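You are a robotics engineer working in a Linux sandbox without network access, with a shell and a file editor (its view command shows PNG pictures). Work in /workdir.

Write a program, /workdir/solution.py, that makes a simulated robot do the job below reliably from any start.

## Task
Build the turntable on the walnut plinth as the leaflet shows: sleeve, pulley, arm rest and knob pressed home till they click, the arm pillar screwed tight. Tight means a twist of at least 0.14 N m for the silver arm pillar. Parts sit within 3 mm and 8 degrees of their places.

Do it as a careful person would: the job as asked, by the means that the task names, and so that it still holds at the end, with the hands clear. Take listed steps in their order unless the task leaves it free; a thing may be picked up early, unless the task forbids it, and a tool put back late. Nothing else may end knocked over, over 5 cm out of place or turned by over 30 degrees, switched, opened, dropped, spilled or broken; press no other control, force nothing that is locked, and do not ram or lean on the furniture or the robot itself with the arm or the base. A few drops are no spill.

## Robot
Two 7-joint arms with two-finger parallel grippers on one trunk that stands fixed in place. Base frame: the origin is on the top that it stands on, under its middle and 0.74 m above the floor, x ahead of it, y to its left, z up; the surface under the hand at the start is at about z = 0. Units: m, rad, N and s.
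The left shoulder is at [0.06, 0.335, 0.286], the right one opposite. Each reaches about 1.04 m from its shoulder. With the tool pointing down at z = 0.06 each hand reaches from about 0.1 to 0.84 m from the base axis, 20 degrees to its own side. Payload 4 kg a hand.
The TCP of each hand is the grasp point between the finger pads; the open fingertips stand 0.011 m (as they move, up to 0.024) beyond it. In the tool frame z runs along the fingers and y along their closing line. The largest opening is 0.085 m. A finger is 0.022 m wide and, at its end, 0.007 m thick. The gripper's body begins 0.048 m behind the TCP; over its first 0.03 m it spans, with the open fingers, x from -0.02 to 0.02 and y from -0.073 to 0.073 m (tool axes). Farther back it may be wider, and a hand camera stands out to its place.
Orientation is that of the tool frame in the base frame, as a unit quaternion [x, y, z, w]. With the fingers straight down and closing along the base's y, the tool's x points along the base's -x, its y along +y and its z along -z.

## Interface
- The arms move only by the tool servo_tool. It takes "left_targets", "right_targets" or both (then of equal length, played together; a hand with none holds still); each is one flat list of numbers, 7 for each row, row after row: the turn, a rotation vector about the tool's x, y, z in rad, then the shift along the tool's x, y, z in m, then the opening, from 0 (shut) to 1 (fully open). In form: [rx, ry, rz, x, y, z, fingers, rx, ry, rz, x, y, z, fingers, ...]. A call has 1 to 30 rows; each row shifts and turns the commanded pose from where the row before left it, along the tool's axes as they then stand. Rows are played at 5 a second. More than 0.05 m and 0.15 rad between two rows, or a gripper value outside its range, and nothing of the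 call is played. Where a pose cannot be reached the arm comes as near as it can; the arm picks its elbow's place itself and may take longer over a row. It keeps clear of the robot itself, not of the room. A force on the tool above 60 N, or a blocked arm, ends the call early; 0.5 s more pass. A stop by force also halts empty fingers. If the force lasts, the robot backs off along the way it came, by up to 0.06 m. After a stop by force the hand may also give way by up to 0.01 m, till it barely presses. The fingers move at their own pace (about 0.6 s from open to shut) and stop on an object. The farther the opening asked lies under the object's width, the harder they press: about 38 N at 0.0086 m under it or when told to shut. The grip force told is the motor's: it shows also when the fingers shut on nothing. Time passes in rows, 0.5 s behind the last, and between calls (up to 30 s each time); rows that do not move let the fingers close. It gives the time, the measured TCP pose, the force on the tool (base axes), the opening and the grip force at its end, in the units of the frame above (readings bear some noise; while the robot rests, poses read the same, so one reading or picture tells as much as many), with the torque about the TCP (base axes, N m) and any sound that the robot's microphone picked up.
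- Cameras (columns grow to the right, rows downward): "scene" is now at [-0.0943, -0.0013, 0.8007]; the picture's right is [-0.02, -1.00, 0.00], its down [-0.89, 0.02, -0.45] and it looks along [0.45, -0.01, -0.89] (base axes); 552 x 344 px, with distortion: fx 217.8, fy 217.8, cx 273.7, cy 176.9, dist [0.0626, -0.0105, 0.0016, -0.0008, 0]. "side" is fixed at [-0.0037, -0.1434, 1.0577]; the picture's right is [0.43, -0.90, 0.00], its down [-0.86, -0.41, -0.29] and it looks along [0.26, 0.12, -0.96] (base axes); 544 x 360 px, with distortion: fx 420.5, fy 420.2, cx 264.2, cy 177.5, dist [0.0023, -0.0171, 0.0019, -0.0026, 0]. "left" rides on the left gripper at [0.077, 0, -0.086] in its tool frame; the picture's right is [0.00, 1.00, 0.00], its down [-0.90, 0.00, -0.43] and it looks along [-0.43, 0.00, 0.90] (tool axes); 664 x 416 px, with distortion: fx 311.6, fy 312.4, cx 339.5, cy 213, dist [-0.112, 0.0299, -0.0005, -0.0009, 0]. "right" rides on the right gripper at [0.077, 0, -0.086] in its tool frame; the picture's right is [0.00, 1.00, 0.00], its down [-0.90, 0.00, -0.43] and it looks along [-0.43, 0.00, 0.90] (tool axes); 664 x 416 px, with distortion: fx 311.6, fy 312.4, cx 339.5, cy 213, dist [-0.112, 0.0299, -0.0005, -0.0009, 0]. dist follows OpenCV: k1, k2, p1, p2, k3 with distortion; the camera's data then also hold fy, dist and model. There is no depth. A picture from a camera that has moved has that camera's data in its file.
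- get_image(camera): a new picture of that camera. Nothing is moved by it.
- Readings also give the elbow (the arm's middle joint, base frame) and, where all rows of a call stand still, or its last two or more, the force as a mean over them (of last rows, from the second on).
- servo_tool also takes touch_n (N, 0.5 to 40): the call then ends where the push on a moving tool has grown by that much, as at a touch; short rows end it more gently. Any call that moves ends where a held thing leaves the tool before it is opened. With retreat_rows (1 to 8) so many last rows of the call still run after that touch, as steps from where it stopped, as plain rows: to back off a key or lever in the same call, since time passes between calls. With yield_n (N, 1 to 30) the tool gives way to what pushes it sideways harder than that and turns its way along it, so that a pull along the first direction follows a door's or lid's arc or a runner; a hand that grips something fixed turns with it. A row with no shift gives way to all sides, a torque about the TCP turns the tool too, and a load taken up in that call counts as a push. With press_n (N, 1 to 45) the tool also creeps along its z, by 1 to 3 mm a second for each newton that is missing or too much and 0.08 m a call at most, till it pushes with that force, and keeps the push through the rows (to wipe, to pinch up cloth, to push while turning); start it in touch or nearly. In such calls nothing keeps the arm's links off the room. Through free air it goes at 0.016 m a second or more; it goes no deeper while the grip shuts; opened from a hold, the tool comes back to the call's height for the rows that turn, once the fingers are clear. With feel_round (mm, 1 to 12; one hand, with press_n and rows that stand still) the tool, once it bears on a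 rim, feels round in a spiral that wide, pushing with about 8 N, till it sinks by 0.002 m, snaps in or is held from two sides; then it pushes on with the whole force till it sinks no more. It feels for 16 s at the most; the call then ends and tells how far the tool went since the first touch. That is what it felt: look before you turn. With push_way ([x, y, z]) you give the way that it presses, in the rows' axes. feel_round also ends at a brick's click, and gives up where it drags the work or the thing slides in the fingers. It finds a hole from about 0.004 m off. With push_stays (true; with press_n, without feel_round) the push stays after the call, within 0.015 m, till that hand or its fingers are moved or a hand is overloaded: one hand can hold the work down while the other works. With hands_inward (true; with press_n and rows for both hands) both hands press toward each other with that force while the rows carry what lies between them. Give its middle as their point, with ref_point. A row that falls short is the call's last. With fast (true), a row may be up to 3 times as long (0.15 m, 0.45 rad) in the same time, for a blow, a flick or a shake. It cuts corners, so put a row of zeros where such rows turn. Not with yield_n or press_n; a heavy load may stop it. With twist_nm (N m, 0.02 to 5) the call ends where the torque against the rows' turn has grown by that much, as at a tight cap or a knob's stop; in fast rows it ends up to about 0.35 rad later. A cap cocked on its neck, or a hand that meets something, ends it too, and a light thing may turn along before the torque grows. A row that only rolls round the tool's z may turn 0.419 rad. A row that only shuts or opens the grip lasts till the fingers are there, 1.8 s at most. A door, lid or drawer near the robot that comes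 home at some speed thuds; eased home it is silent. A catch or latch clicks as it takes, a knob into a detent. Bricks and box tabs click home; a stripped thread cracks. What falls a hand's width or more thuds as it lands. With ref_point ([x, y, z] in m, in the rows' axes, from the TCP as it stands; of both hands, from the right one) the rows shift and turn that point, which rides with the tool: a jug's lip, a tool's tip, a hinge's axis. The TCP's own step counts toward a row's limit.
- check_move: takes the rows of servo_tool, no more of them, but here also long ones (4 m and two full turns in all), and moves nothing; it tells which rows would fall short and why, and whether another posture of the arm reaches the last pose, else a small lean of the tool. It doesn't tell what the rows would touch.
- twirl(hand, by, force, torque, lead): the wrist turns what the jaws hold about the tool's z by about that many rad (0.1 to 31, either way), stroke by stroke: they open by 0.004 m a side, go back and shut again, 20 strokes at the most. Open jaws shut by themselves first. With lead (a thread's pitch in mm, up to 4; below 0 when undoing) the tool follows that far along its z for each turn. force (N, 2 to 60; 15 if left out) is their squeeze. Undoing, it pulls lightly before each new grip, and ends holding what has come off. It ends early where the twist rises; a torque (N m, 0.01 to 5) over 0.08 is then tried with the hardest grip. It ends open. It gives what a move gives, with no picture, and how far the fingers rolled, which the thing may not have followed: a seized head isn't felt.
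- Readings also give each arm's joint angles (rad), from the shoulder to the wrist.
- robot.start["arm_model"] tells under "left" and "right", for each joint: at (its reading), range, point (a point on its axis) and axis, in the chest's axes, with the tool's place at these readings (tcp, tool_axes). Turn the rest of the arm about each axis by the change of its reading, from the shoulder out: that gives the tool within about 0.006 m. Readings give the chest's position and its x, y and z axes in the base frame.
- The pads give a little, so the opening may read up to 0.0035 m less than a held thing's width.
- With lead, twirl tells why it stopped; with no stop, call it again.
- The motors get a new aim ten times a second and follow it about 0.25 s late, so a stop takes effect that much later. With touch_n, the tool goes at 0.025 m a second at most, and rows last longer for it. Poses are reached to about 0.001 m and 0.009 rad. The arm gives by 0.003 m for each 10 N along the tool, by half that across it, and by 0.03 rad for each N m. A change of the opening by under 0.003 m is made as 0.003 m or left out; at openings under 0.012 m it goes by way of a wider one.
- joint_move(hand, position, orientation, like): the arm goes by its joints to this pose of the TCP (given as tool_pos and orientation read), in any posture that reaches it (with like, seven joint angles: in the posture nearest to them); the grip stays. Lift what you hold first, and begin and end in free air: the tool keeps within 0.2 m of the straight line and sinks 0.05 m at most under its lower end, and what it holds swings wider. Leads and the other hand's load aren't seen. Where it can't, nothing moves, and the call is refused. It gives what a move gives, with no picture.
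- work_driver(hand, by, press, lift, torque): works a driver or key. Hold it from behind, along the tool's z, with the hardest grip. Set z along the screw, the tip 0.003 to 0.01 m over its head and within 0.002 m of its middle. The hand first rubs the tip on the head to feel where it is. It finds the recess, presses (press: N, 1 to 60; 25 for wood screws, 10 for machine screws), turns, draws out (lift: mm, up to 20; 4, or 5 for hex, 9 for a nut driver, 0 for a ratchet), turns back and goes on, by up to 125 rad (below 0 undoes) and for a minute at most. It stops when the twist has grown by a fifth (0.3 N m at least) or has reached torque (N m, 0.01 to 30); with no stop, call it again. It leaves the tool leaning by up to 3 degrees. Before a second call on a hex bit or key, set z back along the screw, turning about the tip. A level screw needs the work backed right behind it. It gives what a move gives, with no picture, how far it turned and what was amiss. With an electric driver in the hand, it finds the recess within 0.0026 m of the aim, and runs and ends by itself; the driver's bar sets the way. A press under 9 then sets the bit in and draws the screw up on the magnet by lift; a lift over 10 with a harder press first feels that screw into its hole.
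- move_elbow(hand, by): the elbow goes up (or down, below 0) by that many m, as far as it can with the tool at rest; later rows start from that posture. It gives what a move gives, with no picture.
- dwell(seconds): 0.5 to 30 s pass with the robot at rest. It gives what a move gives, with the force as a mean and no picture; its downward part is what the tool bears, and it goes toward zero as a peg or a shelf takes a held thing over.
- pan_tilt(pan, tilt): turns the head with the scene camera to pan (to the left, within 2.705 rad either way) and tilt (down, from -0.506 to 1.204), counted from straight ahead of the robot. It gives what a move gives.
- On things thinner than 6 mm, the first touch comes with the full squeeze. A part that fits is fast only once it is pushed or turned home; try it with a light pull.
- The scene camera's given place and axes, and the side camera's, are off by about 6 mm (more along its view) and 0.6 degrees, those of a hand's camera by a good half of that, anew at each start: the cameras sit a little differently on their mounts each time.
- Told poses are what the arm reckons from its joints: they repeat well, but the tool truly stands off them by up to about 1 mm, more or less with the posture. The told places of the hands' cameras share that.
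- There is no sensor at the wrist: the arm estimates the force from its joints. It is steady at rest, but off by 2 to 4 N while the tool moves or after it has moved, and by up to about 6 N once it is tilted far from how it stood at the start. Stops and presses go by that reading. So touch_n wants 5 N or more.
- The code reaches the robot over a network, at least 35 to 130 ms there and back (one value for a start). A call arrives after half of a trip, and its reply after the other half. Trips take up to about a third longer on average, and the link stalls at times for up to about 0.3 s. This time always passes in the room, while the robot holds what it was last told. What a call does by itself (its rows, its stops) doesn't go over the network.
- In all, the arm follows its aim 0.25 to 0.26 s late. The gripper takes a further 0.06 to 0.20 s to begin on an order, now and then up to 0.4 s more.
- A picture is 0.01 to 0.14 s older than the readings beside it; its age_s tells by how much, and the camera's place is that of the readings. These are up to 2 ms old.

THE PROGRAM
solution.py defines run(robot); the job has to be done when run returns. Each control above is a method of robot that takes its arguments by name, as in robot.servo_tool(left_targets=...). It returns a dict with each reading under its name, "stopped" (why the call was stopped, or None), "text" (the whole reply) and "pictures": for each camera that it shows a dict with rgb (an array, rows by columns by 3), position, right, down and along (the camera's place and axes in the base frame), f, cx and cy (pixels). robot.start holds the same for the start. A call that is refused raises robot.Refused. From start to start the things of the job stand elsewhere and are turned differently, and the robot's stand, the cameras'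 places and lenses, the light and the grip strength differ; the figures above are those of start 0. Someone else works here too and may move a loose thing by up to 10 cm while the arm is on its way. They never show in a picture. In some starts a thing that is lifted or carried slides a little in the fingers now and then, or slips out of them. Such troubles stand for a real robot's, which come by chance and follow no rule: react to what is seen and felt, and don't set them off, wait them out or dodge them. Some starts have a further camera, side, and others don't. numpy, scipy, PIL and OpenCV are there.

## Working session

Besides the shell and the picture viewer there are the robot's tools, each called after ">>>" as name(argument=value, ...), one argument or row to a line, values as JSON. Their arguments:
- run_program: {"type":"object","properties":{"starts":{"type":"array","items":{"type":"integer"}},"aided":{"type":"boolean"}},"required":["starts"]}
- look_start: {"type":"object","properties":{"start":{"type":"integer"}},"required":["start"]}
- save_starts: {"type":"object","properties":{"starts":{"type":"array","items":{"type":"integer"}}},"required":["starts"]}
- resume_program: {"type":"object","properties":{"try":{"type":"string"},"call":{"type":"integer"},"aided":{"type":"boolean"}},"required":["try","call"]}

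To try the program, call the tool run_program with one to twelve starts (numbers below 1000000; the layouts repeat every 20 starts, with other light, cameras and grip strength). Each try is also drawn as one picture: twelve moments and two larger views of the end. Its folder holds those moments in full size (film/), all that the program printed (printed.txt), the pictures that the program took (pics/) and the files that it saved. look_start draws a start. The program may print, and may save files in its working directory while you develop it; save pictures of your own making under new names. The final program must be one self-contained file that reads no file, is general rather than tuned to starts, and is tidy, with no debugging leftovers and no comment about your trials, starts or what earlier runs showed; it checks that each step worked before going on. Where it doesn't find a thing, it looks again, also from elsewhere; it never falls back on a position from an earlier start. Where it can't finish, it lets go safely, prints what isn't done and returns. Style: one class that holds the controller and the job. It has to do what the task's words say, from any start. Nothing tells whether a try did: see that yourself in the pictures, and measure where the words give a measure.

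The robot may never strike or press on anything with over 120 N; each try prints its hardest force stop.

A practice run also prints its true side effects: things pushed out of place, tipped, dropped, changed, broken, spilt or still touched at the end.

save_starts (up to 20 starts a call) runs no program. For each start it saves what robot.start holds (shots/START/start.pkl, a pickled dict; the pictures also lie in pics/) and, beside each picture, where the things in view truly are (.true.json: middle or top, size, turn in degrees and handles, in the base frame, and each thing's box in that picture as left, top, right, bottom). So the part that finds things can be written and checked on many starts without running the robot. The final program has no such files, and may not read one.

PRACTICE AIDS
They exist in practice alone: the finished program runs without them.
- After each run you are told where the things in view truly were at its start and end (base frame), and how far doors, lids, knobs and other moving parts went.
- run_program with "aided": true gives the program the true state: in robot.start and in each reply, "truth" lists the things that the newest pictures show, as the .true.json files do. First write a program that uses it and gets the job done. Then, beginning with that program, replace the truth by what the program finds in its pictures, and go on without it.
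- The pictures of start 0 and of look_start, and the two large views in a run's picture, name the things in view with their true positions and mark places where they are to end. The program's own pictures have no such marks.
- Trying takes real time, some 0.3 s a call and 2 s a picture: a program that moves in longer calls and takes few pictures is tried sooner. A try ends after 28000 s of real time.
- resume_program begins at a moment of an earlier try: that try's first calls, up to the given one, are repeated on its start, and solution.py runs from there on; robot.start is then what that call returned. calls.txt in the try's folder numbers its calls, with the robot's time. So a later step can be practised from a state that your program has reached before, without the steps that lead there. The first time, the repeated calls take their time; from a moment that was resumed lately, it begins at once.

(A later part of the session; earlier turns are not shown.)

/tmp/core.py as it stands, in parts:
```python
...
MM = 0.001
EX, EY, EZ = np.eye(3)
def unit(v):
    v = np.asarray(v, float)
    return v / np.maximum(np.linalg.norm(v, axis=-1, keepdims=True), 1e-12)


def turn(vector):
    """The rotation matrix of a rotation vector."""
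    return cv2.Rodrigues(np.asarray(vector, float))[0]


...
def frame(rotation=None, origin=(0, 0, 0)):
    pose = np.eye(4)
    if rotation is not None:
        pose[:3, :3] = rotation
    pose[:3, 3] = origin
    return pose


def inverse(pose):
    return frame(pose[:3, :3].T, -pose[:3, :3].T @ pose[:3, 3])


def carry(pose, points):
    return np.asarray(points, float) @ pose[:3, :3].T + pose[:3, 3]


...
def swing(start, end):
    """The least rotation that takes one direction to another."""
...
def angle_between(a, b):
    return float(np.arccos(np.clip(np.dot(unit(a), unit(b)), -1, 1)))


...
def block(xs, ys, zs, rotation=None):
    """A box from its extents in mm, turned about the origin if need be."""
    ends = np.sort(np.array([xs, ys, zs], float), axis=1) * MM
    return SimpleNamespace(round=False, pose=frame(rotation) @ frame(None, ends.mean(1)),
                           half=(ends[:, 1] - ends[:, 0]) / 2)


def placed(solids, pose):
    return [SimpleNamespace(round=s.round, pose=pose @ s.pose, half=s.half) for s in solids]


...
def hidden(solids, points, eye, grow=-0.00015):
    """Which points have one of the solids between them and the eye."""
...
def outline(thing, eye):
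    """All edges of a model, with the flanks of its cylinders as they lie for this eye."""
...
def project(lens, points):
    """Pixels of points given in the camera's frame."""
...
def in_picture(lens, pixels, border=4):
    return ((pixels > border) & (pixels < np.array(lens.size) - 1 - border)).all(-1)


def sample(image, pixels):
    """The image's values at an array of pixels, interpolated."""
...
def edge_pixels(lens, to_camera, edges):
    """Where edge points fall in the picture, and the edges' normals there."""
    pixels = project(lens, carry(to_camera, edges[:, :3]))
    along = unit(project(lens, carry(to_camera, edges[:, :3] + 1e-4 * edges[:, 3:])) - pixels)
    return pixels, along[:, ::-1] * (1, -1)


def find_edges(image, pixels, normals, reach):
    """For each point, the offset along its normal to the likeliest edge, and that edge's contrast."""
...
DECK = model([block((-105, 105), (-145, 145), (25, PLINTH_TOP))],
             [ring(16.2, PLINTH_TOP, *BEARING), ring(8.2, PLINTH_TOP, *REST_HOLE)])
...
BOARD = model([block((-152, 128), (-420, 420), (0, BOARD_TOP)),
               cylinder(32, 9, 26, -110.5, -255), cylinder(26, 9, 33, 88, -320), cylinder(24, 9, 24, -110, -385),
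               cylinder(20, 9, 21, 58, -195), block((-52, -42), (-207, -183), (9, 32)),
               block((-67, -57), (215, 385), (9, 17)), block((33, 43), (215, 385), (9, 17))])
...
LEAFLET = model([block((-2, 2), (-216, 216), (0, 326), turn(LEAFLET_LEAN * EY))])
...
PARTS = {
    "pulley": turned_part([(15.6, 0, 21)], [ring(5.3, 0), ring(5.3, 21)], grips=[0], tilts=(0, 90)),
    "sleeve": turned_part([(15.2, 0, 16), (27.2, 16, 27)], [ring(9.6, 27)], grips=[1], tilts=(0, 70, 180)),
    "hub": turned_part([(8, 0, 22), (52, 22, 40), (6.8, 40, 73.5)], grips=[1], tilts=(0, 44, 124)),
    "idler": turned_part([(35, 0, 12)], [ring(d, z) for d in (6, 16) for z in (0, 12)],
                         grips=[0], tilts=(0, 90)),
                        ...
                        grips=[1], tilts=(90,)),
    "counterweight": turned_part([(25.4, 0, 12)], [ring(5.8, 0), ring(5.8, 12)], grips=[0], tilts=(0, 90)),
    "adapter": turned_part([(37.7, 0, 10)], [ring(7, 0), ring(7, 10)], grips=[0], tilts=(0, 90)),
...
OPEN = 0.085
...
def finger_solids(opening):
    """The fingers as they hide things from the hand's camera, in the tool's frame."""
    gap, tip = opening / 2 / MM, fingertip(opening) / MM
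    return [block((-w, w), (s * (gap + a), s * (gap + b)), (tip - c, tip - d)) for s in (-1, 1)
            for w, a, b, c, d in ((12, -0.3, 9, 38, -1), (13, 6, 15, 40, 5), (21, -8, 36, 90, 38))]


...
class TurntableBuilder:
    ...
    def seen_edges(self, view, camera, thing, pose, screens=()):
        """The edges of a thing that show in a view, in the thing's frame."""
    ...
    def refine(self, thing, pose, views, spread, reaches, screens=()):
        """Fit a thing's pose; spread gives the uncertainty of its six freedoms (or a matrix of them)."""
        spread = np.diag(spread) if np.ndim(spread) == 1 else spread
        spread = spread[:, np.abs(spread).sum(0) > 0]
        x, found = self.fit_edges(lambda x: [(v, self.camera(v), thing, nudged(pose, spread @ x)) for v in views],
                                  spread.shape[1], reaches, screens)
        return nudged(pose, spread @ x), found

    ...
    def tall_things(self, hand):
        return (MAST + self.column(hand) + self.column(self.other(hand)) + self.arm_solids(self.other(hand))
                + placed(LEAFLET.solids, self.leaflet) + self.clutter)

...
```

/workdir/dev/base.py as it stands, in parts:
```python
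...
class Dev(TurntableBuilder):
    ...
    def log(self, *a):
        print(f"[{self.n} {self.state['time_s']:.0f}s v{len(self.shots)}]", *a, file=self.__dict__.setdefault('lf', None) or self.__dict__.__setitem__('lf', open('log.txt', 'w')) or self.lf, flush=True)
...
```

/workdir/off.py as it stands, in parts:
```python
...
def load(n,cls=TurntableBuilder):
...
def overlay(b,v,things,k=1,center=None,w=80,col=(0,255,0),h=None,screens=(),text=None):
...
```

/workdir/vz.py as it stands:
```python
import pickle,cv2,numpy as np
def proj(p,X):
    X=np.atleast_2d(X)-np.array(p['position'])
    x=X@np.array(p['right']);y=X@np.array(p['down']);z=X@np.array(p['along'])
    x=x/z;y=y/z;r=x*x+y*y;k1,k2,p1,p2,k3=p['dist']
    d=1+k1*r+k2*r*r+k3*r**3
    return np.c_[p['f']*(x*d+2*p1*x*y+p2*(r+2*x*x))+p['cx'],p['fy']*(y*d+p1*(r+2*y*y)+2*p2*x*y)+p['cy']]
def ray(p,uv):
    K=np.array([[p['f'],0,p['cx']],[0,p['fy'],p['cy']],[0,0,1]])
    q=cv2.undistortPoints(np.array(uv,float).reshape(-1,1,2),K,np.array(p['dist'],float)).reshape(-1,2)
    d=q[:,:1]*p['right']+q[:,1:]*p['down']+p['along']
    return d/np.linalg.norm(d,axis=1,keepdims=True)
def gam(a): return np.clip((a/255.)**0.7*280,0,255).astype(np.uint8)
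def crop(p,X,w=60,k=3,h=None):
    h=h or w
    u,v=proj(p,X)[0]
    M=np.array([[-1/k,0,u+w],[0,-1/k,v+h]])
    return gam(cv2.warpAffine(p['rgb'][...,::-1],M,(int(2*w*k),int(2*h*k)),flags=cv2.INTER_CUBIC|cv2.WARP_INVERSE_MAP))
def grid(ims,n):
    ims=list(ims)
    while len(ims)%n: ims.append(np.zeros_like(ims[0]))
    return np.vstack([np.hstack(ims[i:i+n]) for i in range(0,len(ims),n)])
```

View /workdir/v/a.png

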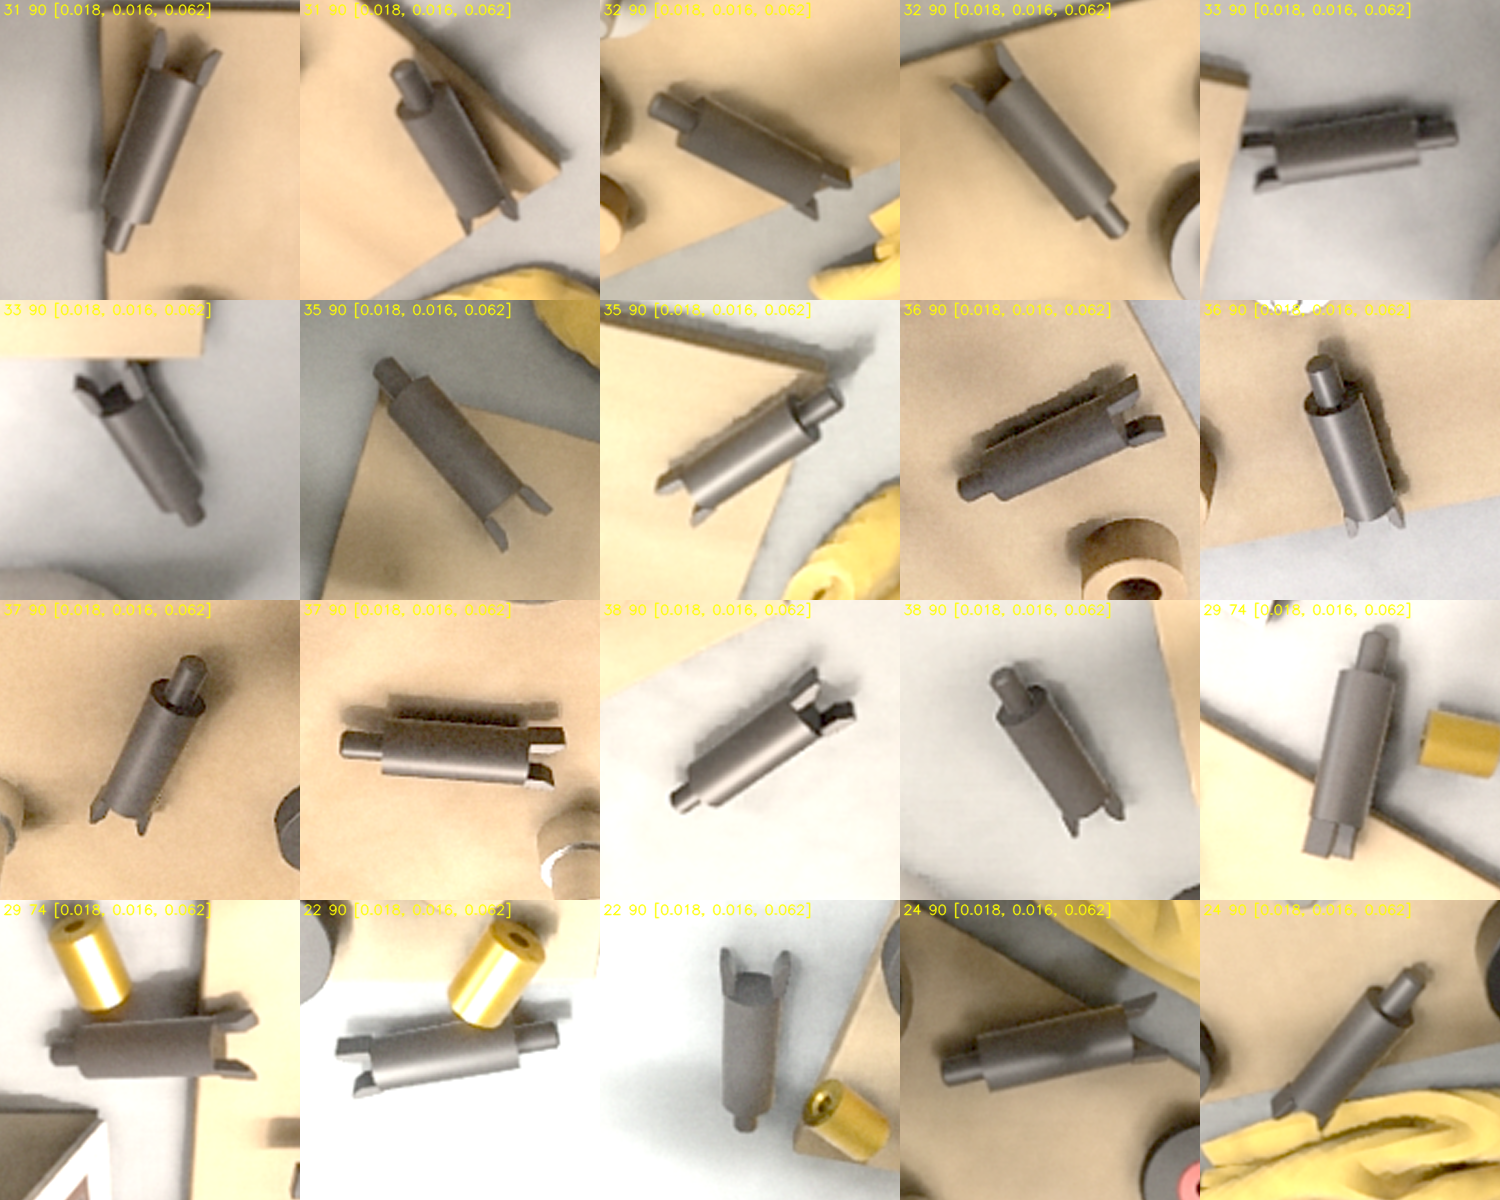

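```bash
cd /workdir && cat > match.py <<'EOF'
from off import *
from functools import lru_cache
from numpy.lib.stride_tricks import sliding_window_view

def edge_field(image):
    """For each pixel, the direction of its edge as a doubled angle; its length tells how sure the edge is."""
    across, down = (cv2.Sobel(image, -1, k, 1 - k, scale=0.125) for k in (1, 0))
    xx, yy, xy = (across * across).mean(-1), (down * down).mean(-1), (across * down).mean(-1)
    return np.dstack([xx - yy, 2 * xy]) / (xx + yy + 12)[..., None]

def directions(count):
    z = 1 - (2 * np.arange(count) + 1) / count
    a = np.arange(count) * np.pi * (3 - 5 ** 0.5)
    return np.vstack([EZ, -EZ, np.c_[np.sqrt(1 - z * z) * np.cos(a), np.sqrt(1 - z * z) * np.sin(a), z]])

@lru_cache(None)
def aspect(name, degrees):
    """The edges that a round part shows to an eye at this angle from its axis, about its middle."""
    thing = PARTS[name]; middle = thing.height / 2 * EZ
    eye = middle + 0.25 * turn(np.radians(degrees) * EY) @ EZ
    edges = outline(thing, eye)
    edges = edges[~hidden(thing.solids, edges[:, :3], eye)]
    return edges - np.r_[middle, 0, 0, 0]

def span(name):
    t = PARTS[name]
    return max(np.hypot(s[0] / 2 * MM, z * MM - t.height / 2) for s in t.sections for z in s[1:])

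class B(TurntableBuilder):
    def guesses(self, name, centre, views, radius, count=6):
        thing = PARTS[name]; size = span(name)
        cell = size / 13
        slack = int(np.ceil(radius / cell)); half = int(16 + slack * 1.8)
        steps = np.arange(-slack, slack + 1)
        shifts = np.stack(np.meshgrid(steps, steps, steps), -1).reshape(-1, 3)
        shifts = shifts[np.linalg.norm(shifts, axis=1) <= slack + 0.5]
        axes = directions(200)
        if getattr(thing, 'reversible', False): axes = axes[axes[:, 2] > -0.05]
        score = np.zeros((len(axes), len(shifts)))
        for view in views:
            camera = self.camera(view); far = np.linalg.norm(centre - camera[:3, 3])
            sight = swing(EZ, (centre - camera[:3, 3]) / far)
            fine = int(np.clip(np.ceil(cell * view.lens.fx / far), 1, 5))
            n = (2 * half + 1) * fine
            grid = (np.mgrid[:n, :n][::-1].transpose(1, 2, 0) - (n - 1) / 2) * cell / fine
            pixels = project(view.lens, carry(inverse(camera), centre + grid @ sight[:, :2].T))
            field = edge_field(sample(view.image, pixels)) * in_picture(view.lens, pixels)[..., None]
            field = cv2.resize(cv2.GaussianBlur(field.astype(np.float32), (0, 0), 0.6 * fine), (2 * half + 1,) * 2, interpolation=cv2.INTER_AREA)
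            windows = sliding_window_view(field, (2 * slack + 1,) * 2, (0, 1))
            at = np.clip(np.round(shifts @ sight[:, :2]).astype(int), -slack, slack) + slack
            for k, axis in enumerate(axes @ sight):
                side = unit(np.cross(axis, -EZ) + 1e-9 * EY)
                e = aspect(name, int(round(np.degrees(np.arccos(np.clip(-axis[2], -1, 1))) / 3)) * 3)
                R = np.c_[np.cross(side, axis), side, axis]
                p, t = e[:, :3] @ R.T, e[:, 3:] @ R.T
                uv = np.round(p[:, :2] * (far / (far + p[:, 2:])) / cell).astype(int) + half - slack
                w = np.c_[t[:, 1] ** 2 - t[:, 0] ** 2, -2 * t[:, 0] * t[:, 1]]
                length = np.maximum(np.hypot(t[:, 0], t[:, 1]), 1e-6)
                r = np.tensordot((w / length[:, None]).astype(np.float32), windows[uv[:, 1], uv[:, 0]], 2)
                score[k] += r[at[:, 1], at[:, 0]] / np.sqrt(length.sum())
        found = []
        best = score.max(1)
        while len(found) < count and best.max() > -1:
            k = best.argmax(); R = swing(EZ, axes[k])
            found.append(frame(R, centre + shifts[score[k].argmax()] * cell - R @ EZ * thing.height / 2))
            best[axes @ axes[k] > 0.9] = -2
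        return found

    def support(self, thing, pose, views):
        tot = []; 
        for view in views:
            camera = self.camera(view)
            edges = self.seen_edges(view, camera, thing, pose)
            if len(edges) < 5: continue
            pixels, normals = edge_pixels(view.lens, inverse(camera) @ pose, edges)
            if not hasattr(view, 'field'): view.field = edge_field(view.image).astype(np.float32)
            offset, contrast = find_edges(view.image, pixels, normals, 2)
            f = sample(view.field, pixels)
            agree = f[:, 0] * (normals[:, 0] ** 2 - normals[:, 1] ** 2) + f[:, 1] * 2 * normals[:, 0] * normals[:, 1]
            tot.append(np.maximum(agree, 0) * np.exp(-(offset / 0.9) ** 2) * (contrast > 0))
        if not tot: return 0, 0
        tot = np.concatenate(tot)
        return tot.mean(), (tot - 0.2).sum() / len(views)

    def settle(self, name, pose, views, reaches=(4, 3, 2, 2, 2)):
        thing = PARTS[name]; mid = frame(None, thing.height / 2 * EZ)
        spread = np.zeros((6, 6)); spread[:3, :3] = 0.002 * np.eye(3)
        spread[3:, 3:5] = 0.1 * pose[:3, :2]; spread[:3, 3:5] = -np.cross(spread[3:, 3:5].T, pose[:3, 2] * thing.height / 2).T
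        if name == 'rest': spread[3:, 5] = 0.2 * pose[:3, 2]
        return self.refine(thing, pose, views, spread, reaches)[0]

    def recognise(self, name, centre, views, radius):
        out = []
        for pose in self.guesses(name, centre, views, radius):
            pose = self.settle(name, pose, views)
            if name == 'rest':
                pose = max((pose @ frame(turn(a * EZ)) for a in np.arange(12) * np.pi / 12), key=lambda p: self.support(PARTS[name], p, views)[1])
                pose = self.settle(name, pose, views, (2, 2))
            out.append((*self.support(PARTS[name], pose, views), pose))
        return sorted(out, key=lambda o: -o[1])
for n in ('pulley', 'counterweight', 'adapter', 'idler'): PARTS[n].reversible = True
NAMES = [n for n in PARTS if n not in ('platter', 'tonearm')]
def middle(n, pose): return carry(pose, PARTS[n].height / 2 * EZ)
def tilt(pose): return np.degrees(angle_between(pose[:3, 2], EZ))
EOF
cat > t1.py <<'EOF'
from match import *
ims=[]; t0=time.time(); rng=np.random.default_rng(0); fits={}
for s in (31,32,33,34,35,36,37,38,39,29,22,24):
    b,V=load((8,s),B)
    for n in NAMES:
        vs=[v for v in V if v.tag==n]
        if not vs: ims.append(np.zeros((150,150,3),np.uint8)); continue
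        v=vs[0]; T=v.truth[n]; c=np.array(T['centre'])
        o=b.recognise(n,c+unit(rng.normal(size=3))*0.004,vs,0.008); p=o[0][2]; fits[s,n]=p
        e=(middle(n,p)-c)*1e3; dt=tilt(p)-T['tilt']
        if getattr(PARTS[n],'reversible',0): dt=min(abs(dt),abs(180-tilt(p)-T['tilt']))
        if np.abs(e).max()>1.5 or abs(dt)>3: print(s,n,e,round(tilt(p)),T['tilt'],[(round(a,2),round(x),round(tilt(q))) for a,x,q in o])
        w=max(v.truth[n]['size'])*0.7*312/np.linalg.norm(c-b.camera(v)[:3,3])+6
        ims.append(cv2.resize(overlay(b,v,[(PARTS[n],p)],75/w,c,w,text=f"{s} {o[0][0]:.2f} {o[0][1]:.0f}"),(150,150)))
cv2.imwrite('v/a.png',grid(ims,10)); print(time.time()-t0); pickle.dump(fits,open('fits008.pkl','wb'))
EOF
python3 t1.py
```

```text
31 idler [-0.77 -0.66 -2.08] 0 0 [(np.float64(0.69), 66, 0), (np.float64(0.39), 25, 41), (np.float64(0.38), 24, 46), (np.float64(0.37), 23, 42), (np.float64(0.33), 17, 36), (np.float64(0.32), 16, 45)]
31 rest [2.12 4.65 0.44] 90 90 [(np.float64(0.35), 25, 90), (np.float64(0.27), 10, 84), (np.float64(0.25), 7, 111), (np.float64(0.19), -1, 105), (np.float64(0.17), -5, 142), (np.float64(0.16), -6, 46)]
32 rest [-2.57  4.79  0.93] 90 90 [(np.float64(0.4), 34, 90), (np.float64(0.27), 10, 82), (np.float64(0.25), 9, 115), (np.float64(0.26), 9, 99), (np.float64(0.21), 1, 63), (np.float64(0.18), -3, 59)]
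32 adapter [0.61 0.14 0.7 ] 6 0 [(np.float64(0.6), 41, 6), (np.float64(0.61), 37, 0), (np.float64(0.39), 21, 23), (np.float64(0.39), 21, 21), (np.float64(0.32), 14, 18), (np.float64(0.31), 12, 35)]
33 idler [ 0.22  0.45 -0.04] 3 0 [(np.float64(0.64), 57, 3), (np.float64(0.63), 56, 1), (np.float64(0.62), 55, 2), (np.float64(0.62), 55, 3), (np.float64(0.33), 17, 37), (np.float64(0.31), 15, 41)]
33 rest [ 8.66 -3.25  1.28] 113 90 [(np.float64(0.27), 11, 113), (np.float64(0.27), 10, 95), (np.float64(0.21), 2, 56), (np.float64(0.21), 1, 90), (np.float64(0.19), -1, 120), (np.float64(0.19), -2, 81)]
33 weight [  0.69  -0.53 -11.26] 177 0 [(np.float64(0.53), 42, 177), (np.float64(0.33), 17, 143), (np.float64(0.31), 14, 150), (np.float64(0.23), 5, 35), (np.float64(0.2), 0, 4), (np.float64(0.19), -2, 27)]
34 rest [3.7  1.53 0.11] 91 90 [(np.float64(0.37), 26, 91), (np.float64(0.32), 19, 89), (np.float64(0.19), -1, 135), (np.float64(0.19), -2, 47), (np.float64(0.19), -2, 119), (np.float64(0.17), -5, 73)]
35 pulley [-0.64 -0.79 -4.39] 88 90 [(np.float64(0.5), 23, 88), (np.float64(0.39), 14, 87), (np.float64(0.36), 13, 76), (np.float64(0.36), 12, 92), (np.float64(0.35), 12, 77), (np.float64(0.35), 11, 58)]
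35 rest [-6.78  1.3  -9.62] 87 90 [(np.float64(0.32), 18, 87), (np.float64(0.31), 15, 102), (np.float64(0.27), 12, 69), (np.float64(0.27), 10, 114), (np.float64(0.19), -2, 114), (np.float64(0.17), -4, 37)]
36 rest [ 5.29 -3.87 -4.14] 92 90 [(np.float64(0.25), 8, 92), (np.float64(0.22), 3, 116), (np.float64(0.22), 3, 74), (np.float64(0.21), 2, 73), (np.float64(0.17), -4, 95), (np.float64(0.13), -10, 28)]
37 idler [ 0.44  0.46 -0.24] 3 0 [(np.float64(0.61), 54, 3), (np.float64(0.61), 54, 2), (np.float64(0.6), 52, 4), (np.float64(0.32), 16, 26), (np.float64(0.31), 14, 44), (np.float64(0.3), 13, 37)]
37 knob [-0.03 -0.3  -0.39] 3 0 [(np.float64(0.6), 32, 3), (np.float64(0.53), 30, 177), (np.float64(0.35), 12, 89), (np.float64(0.28), 7, 109), (np.float64(0.28), 6, 90), (np.float64(0.27), 6, 87)]
37 rest [ 3.27  1.06 -3.21] 86 90 [(np.float64(0.33), 20, 86), (np.float64(0.24), 6, 92), (np.float64(0.2), 0, 110), (np.float64(0.19), -2, 70), (np.float64(0.14), -9, 120), (np.float64(0.12), -13, 53)]
38 idler [-0.04  0.68 -1.84] 1 0 [(np.float64(0.68), 63, 1), (np.float64(0.67), 62, 2), (np.float64(0.66), 62, 2), (np.float64(0.65), 60, 4), (np.float64(0.4), 26, 18), (np.float64(0.38), 24, 51)]
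38 knob [-0.75  0.18 -0.38] 3 0 [(np.float64(0.51), 24, 3), (np.float64(0.44), 21, 177), (np.float64(0.45), 19, 28), (np.float64(0.39), 15, 24), (np.float64(0.35), 13, 155), (np.float64(0.23), 3, 63)]
38 rest [ 0.6  -4.51 -0.12] 80 90 [(np.float64(0.32), 18, 80), (np.float64(0.31), 17, 79), (np.float64(0.31), 15, 146), (np.float64(0.22), 3, 44), (np.float64(0.2), 1, 115), (np.float64(0.2), 0, 115)]
39 rest [ 6.01  2.85 -3.76] 94 97 [(np.float64(0.24), 6, 94), (np.float64(0.24), 6, 129), (np.float64(0.22), 3, 118), (np.float64(0.2), -1, 61), (np.float64(0.17), -4, 61), (np.float64(0.15), -8, 94)]
29 knob [ 0.58  0.1  -1.16] 3 0 [(np.float64(0.66), 36, 3), (np.float64(0.58), 35, 177), (np.float64(0.29), 9, 87), (np.float64(0.31), 8, 33), (np.float64(0.3), 8, 74), (np.float64(0.27), 5, 94)]
29 rest [-5.34 -1.9   1.82] 106 74 [(np.float64(0.29), 15, 106), (np.float64(0.21), 1, 80), (np.float64(0.19), -2, 96), (np.float64(0.14), -9, 39), (np.float64(0.12), -12, 72), (np.float64(0.1), -15, 112)]
22 knob [0.27 0.83 0.45] 3 0 [(np.float64(0.64), 35, 3), (np.float64(0.55), 32, 177), (np.float64(0.38), 14, 85), (np.float64(0.36), 12, 41), (np.float64(0.33), 10, 91), (np.float64(0.3), 9, 88)]
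22 rest [ 0.71 -4.79  0.47] 90 90 [(np.float64(0.4), 32, 90), (np.float64(0.24), 6, 98), (np.float64(0.22), 3, 117), (np.float64(0.15), -8, 71), (np.float64(0.13), -11, 70), (np.float64(0.11), -14, 103)]
24 pillar [-0.23 -1.95 -3.66] 0 0 [(np.float64(0.24), 7, 0), (np.float64(0.11), -9, 169), (np.float64(0.1), -11, 144), (np.float64(0.08), -13, 147), (np.float64(0.1), -18, 34), (np.float64(0.08), -21, 48)]
24 rest [3.7  3.17 0.81] 90 90 [(np.float64(0.34), 22, 90), (np.float64(0.25), 7, 104), (np.float64(0.21), 1, 63), (np.float64(0.2), 0, 50), (np.float64(0.17), -5, 111), (np.float64(0.13), -12, 80)]
24 weight [  0.3    0.42 -11.67] 178 0 [(np.float64(0.5), 37, 178), (np.float64(0.39), 23, 144), (np.float64(0.31), 14, 148), (np.float64(0.3), 13, 142), (np.float64(0.22), 4, 2), (np.float64(0.2), -1, 36)]
30.054434776306152
```

```bash
cd /workdir && cat > t2.py <<'EOF'
from match import *
fits=pickle.load(open('fits008.pkl','rb'))
S={n:[] for n in NAMES+['table','board','shirt','collar','plinth']}
def rays(b,v):
    L=v.lens; uv=np.mgrid[:L.size[1]:2,:L.size[0]:2][::-1].reshape(2,-1).T.astype(float)
    q=cv2.undistortPoints(uv[:,None],np.array([[L.fx,0,L.cx],[0,L.fy,L.cy],[0,0,1]]),L.dist)[:,0]
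    cam=b.camera(v); d=np.c_[q,np.ones(len(q))]@cam[:3,:3].T
    ok=d[:,2]<-0.3; d=d[ok]; uv=uv[ok].astype(int); eye=cam[:3,3]
    return uv,eye+d*(-eye[2]/d[:,2:]),eye
for s in (31,32,33,34,35,36,37,38,39,29,22,24):
    b,V=load((8,s),B)
    good={n:fits[s,n] for n in NAMES if (s,n) in fits and np.abs(middle(n,fits[s,n])-b.truth[n]['centre']).max()<(0.002 if n!='rest' else 0.005)}
    for v in V[4::2]:
        uv,P,eye=rays(b,v)
        keep=~hidden(placed(finger_solids(OPEN),v.tool)+b.tall_things('right')[:7]+placed(LEAFLET.solids,b.leaflet),P,eye,0.003)
        uv,P=uv[keep],P[keep]; rgb=v.image[uv[:,1],uv[:,0]]
        plin=hidden(placed(DECK.solids,b.plinth),P,eye,0.003); shirt=hidden(b.clutter[:1],P,eye)
        onb=hidden(placed(BOARD.solids[:1],b.board),P,eye,-0.002)&~plin&~shirt
        loc=carry(inverse(b.board),P); ont=~hidden(placed(BOARD.solids[:1],b.board),P,eye,0.004)&~plin&~shirt&(loc[:,0]>-0.4)&(loc[:,0]<0.37)&(abs(loc[:,1])<0.66)
        if ont.sum()<500 or onb.sum()<500: continue
        lg=np.log(rgb+8); f=np.c_[lg[:,0]-lg[:,1],lg[:,1]-lg[:,2],lg[:,1]]
        un=rgb.max(1)<250
        if (ont&un).sum()<300 or (onb&un).sum()<300: continue
        ref=np.median(f[ont&un],0); rb=np.median(f[onb&un],0)
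        if v.id in(4,6,14,20): print(s,v.id,ref,rb-ref)
        S['table'].append(f[ont][::40]-ref); S['board'].append(f[onb][::40]-ref); S['plinth'].append(f[plin][::40]-ref)
        S['collar'].append(f[hidden(placed(BOARD.solids[1:3],b.board),P,eye,-0.001)&~plin&~shirt]-ref)
        S['shirt'].append(f[hidden(placed([block((0,70),(-560,-480),(0,30))],b.board),P,eye)][::10]-ref)
        for n,p in good.items():
            if np.linalg.norm(eye-p[:3,3])<0.4:
                m=hidden(placed(PARTS[n].solids,p),P,eye,-0.0015)&~plin&~shirt; x=f[m]-ref
                S[n].append(x[::1+len(x)//60])
S={k:np.vstack(v) for k,v in S.items()}; pickle.dump(S,open('colours.pkl','wb'))
ims=[]
for k,x in S.items():
    row=[]
    for i,j,ri,rj in((0,1,(-0.9,1.5),(-0.4,2.6)),(2,1,(-2.6,1.0),(-0.4,2.6))):
        H=np.histogram2d(x[:,j],x[:,i],(100,100),(rj,ri))[0]; H=np.log1p(H*3000/len(x)); im=cv2.applyColorMap(cv2.resize((H/H.max()*255).astype(np.uint8),(200,200),interpolation=0)[::-1].copy(),cv2.COLORMAP_INFERNO)
        for t in np.arange(-2.5,2.6,0.5):
            u=int((t-ri[0])/(ri[1]-ri[0])*200); w=199-int((t-rj[0])/(rj[1]-rj[0])*200); c=(0,160,0) if t==0 else (60,60,60)
            cv2.line(im,(u,0),(u,199),c); cv2.line(im,(0,w),(199,w),c)
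        cv2.putText(im,k,(3,14),0,0.5,(255,255,255)); row.append(im)
    ims.append(np.hstack(row))
cv2.imwrite('v/a.png',grid(ims,4))
EOF
python3 t2.py | awk 'NR%2==1'
```

```text
31 4 [0.09 0.09 4.57] [0.21 0.31 0.04]
31 14 [0.09 0.1  4.95] [ 0.21  0.3  -0.31]
32 4 [0.06 0.13 4.7 ] [0.19 0.29 0.09]
32 14 [0.06 0.13 4.83] [ 0.19  0.29 -0.03]
33 4 [0.05 0.05 4.7 ] [ 0.21  0.31 -0.03]
33 14 [0.05 0.05 4.86] [0.19 0.29 0.1 ]
34 4 [0.01 0.03 4.81] [0.18 0.28 0.12]
34 14 [-0.    0.02  5.06] [ 0.21  0.31 -0.43]
35 4 [0.02 0.07 5.16] [ 0.2   0.32 -0.37]
35 14 [0.03 0.09 4.94] [0.18 0.31 0.13]
36 4 [0.03 0.01 4.55] [ 0.2   0.3  -0.29]
36 14 [0.03 0.02 4.22] [0.21 0.3  0.26]
37 4 [0.08 0.09 4.93] [ 0.19  0.29 -0.23]
37 14 [0.09 0.1  4.6 ] [0.19 0.3  0.22]
38 4 [0.06 0.09 4.57] [0.2  0.3  0.25]
38 14 [0.06 0.09 4.65] [ 0.21  0.32 -0.03]
39 4 [0.04 0.09 4.82] [ 0.21  0.32 -0.03]
39 14 [0.04 0.09 4.95] [ 0.21  0.31 -0.3 ]
29 4 [0.05 0.06 5.28] [ 0.19  0.31 -0.31]
29 14 [0.06 0.07 5.  ] [ 0.19  0.3  -0.05]
22 4 [-0.01  0.03  5.06] [ 0.19  0.31 -0.04]
22 14 [-0.01  0.03  5.43] [ 0.2   0.33 -0.54]
24 4 [0.01 0.05 4.94] [ 0.2   0.31 -0.16]
24 14 [0.01 0.06 4.96] [ 0.2   0.3  -0.18]
```

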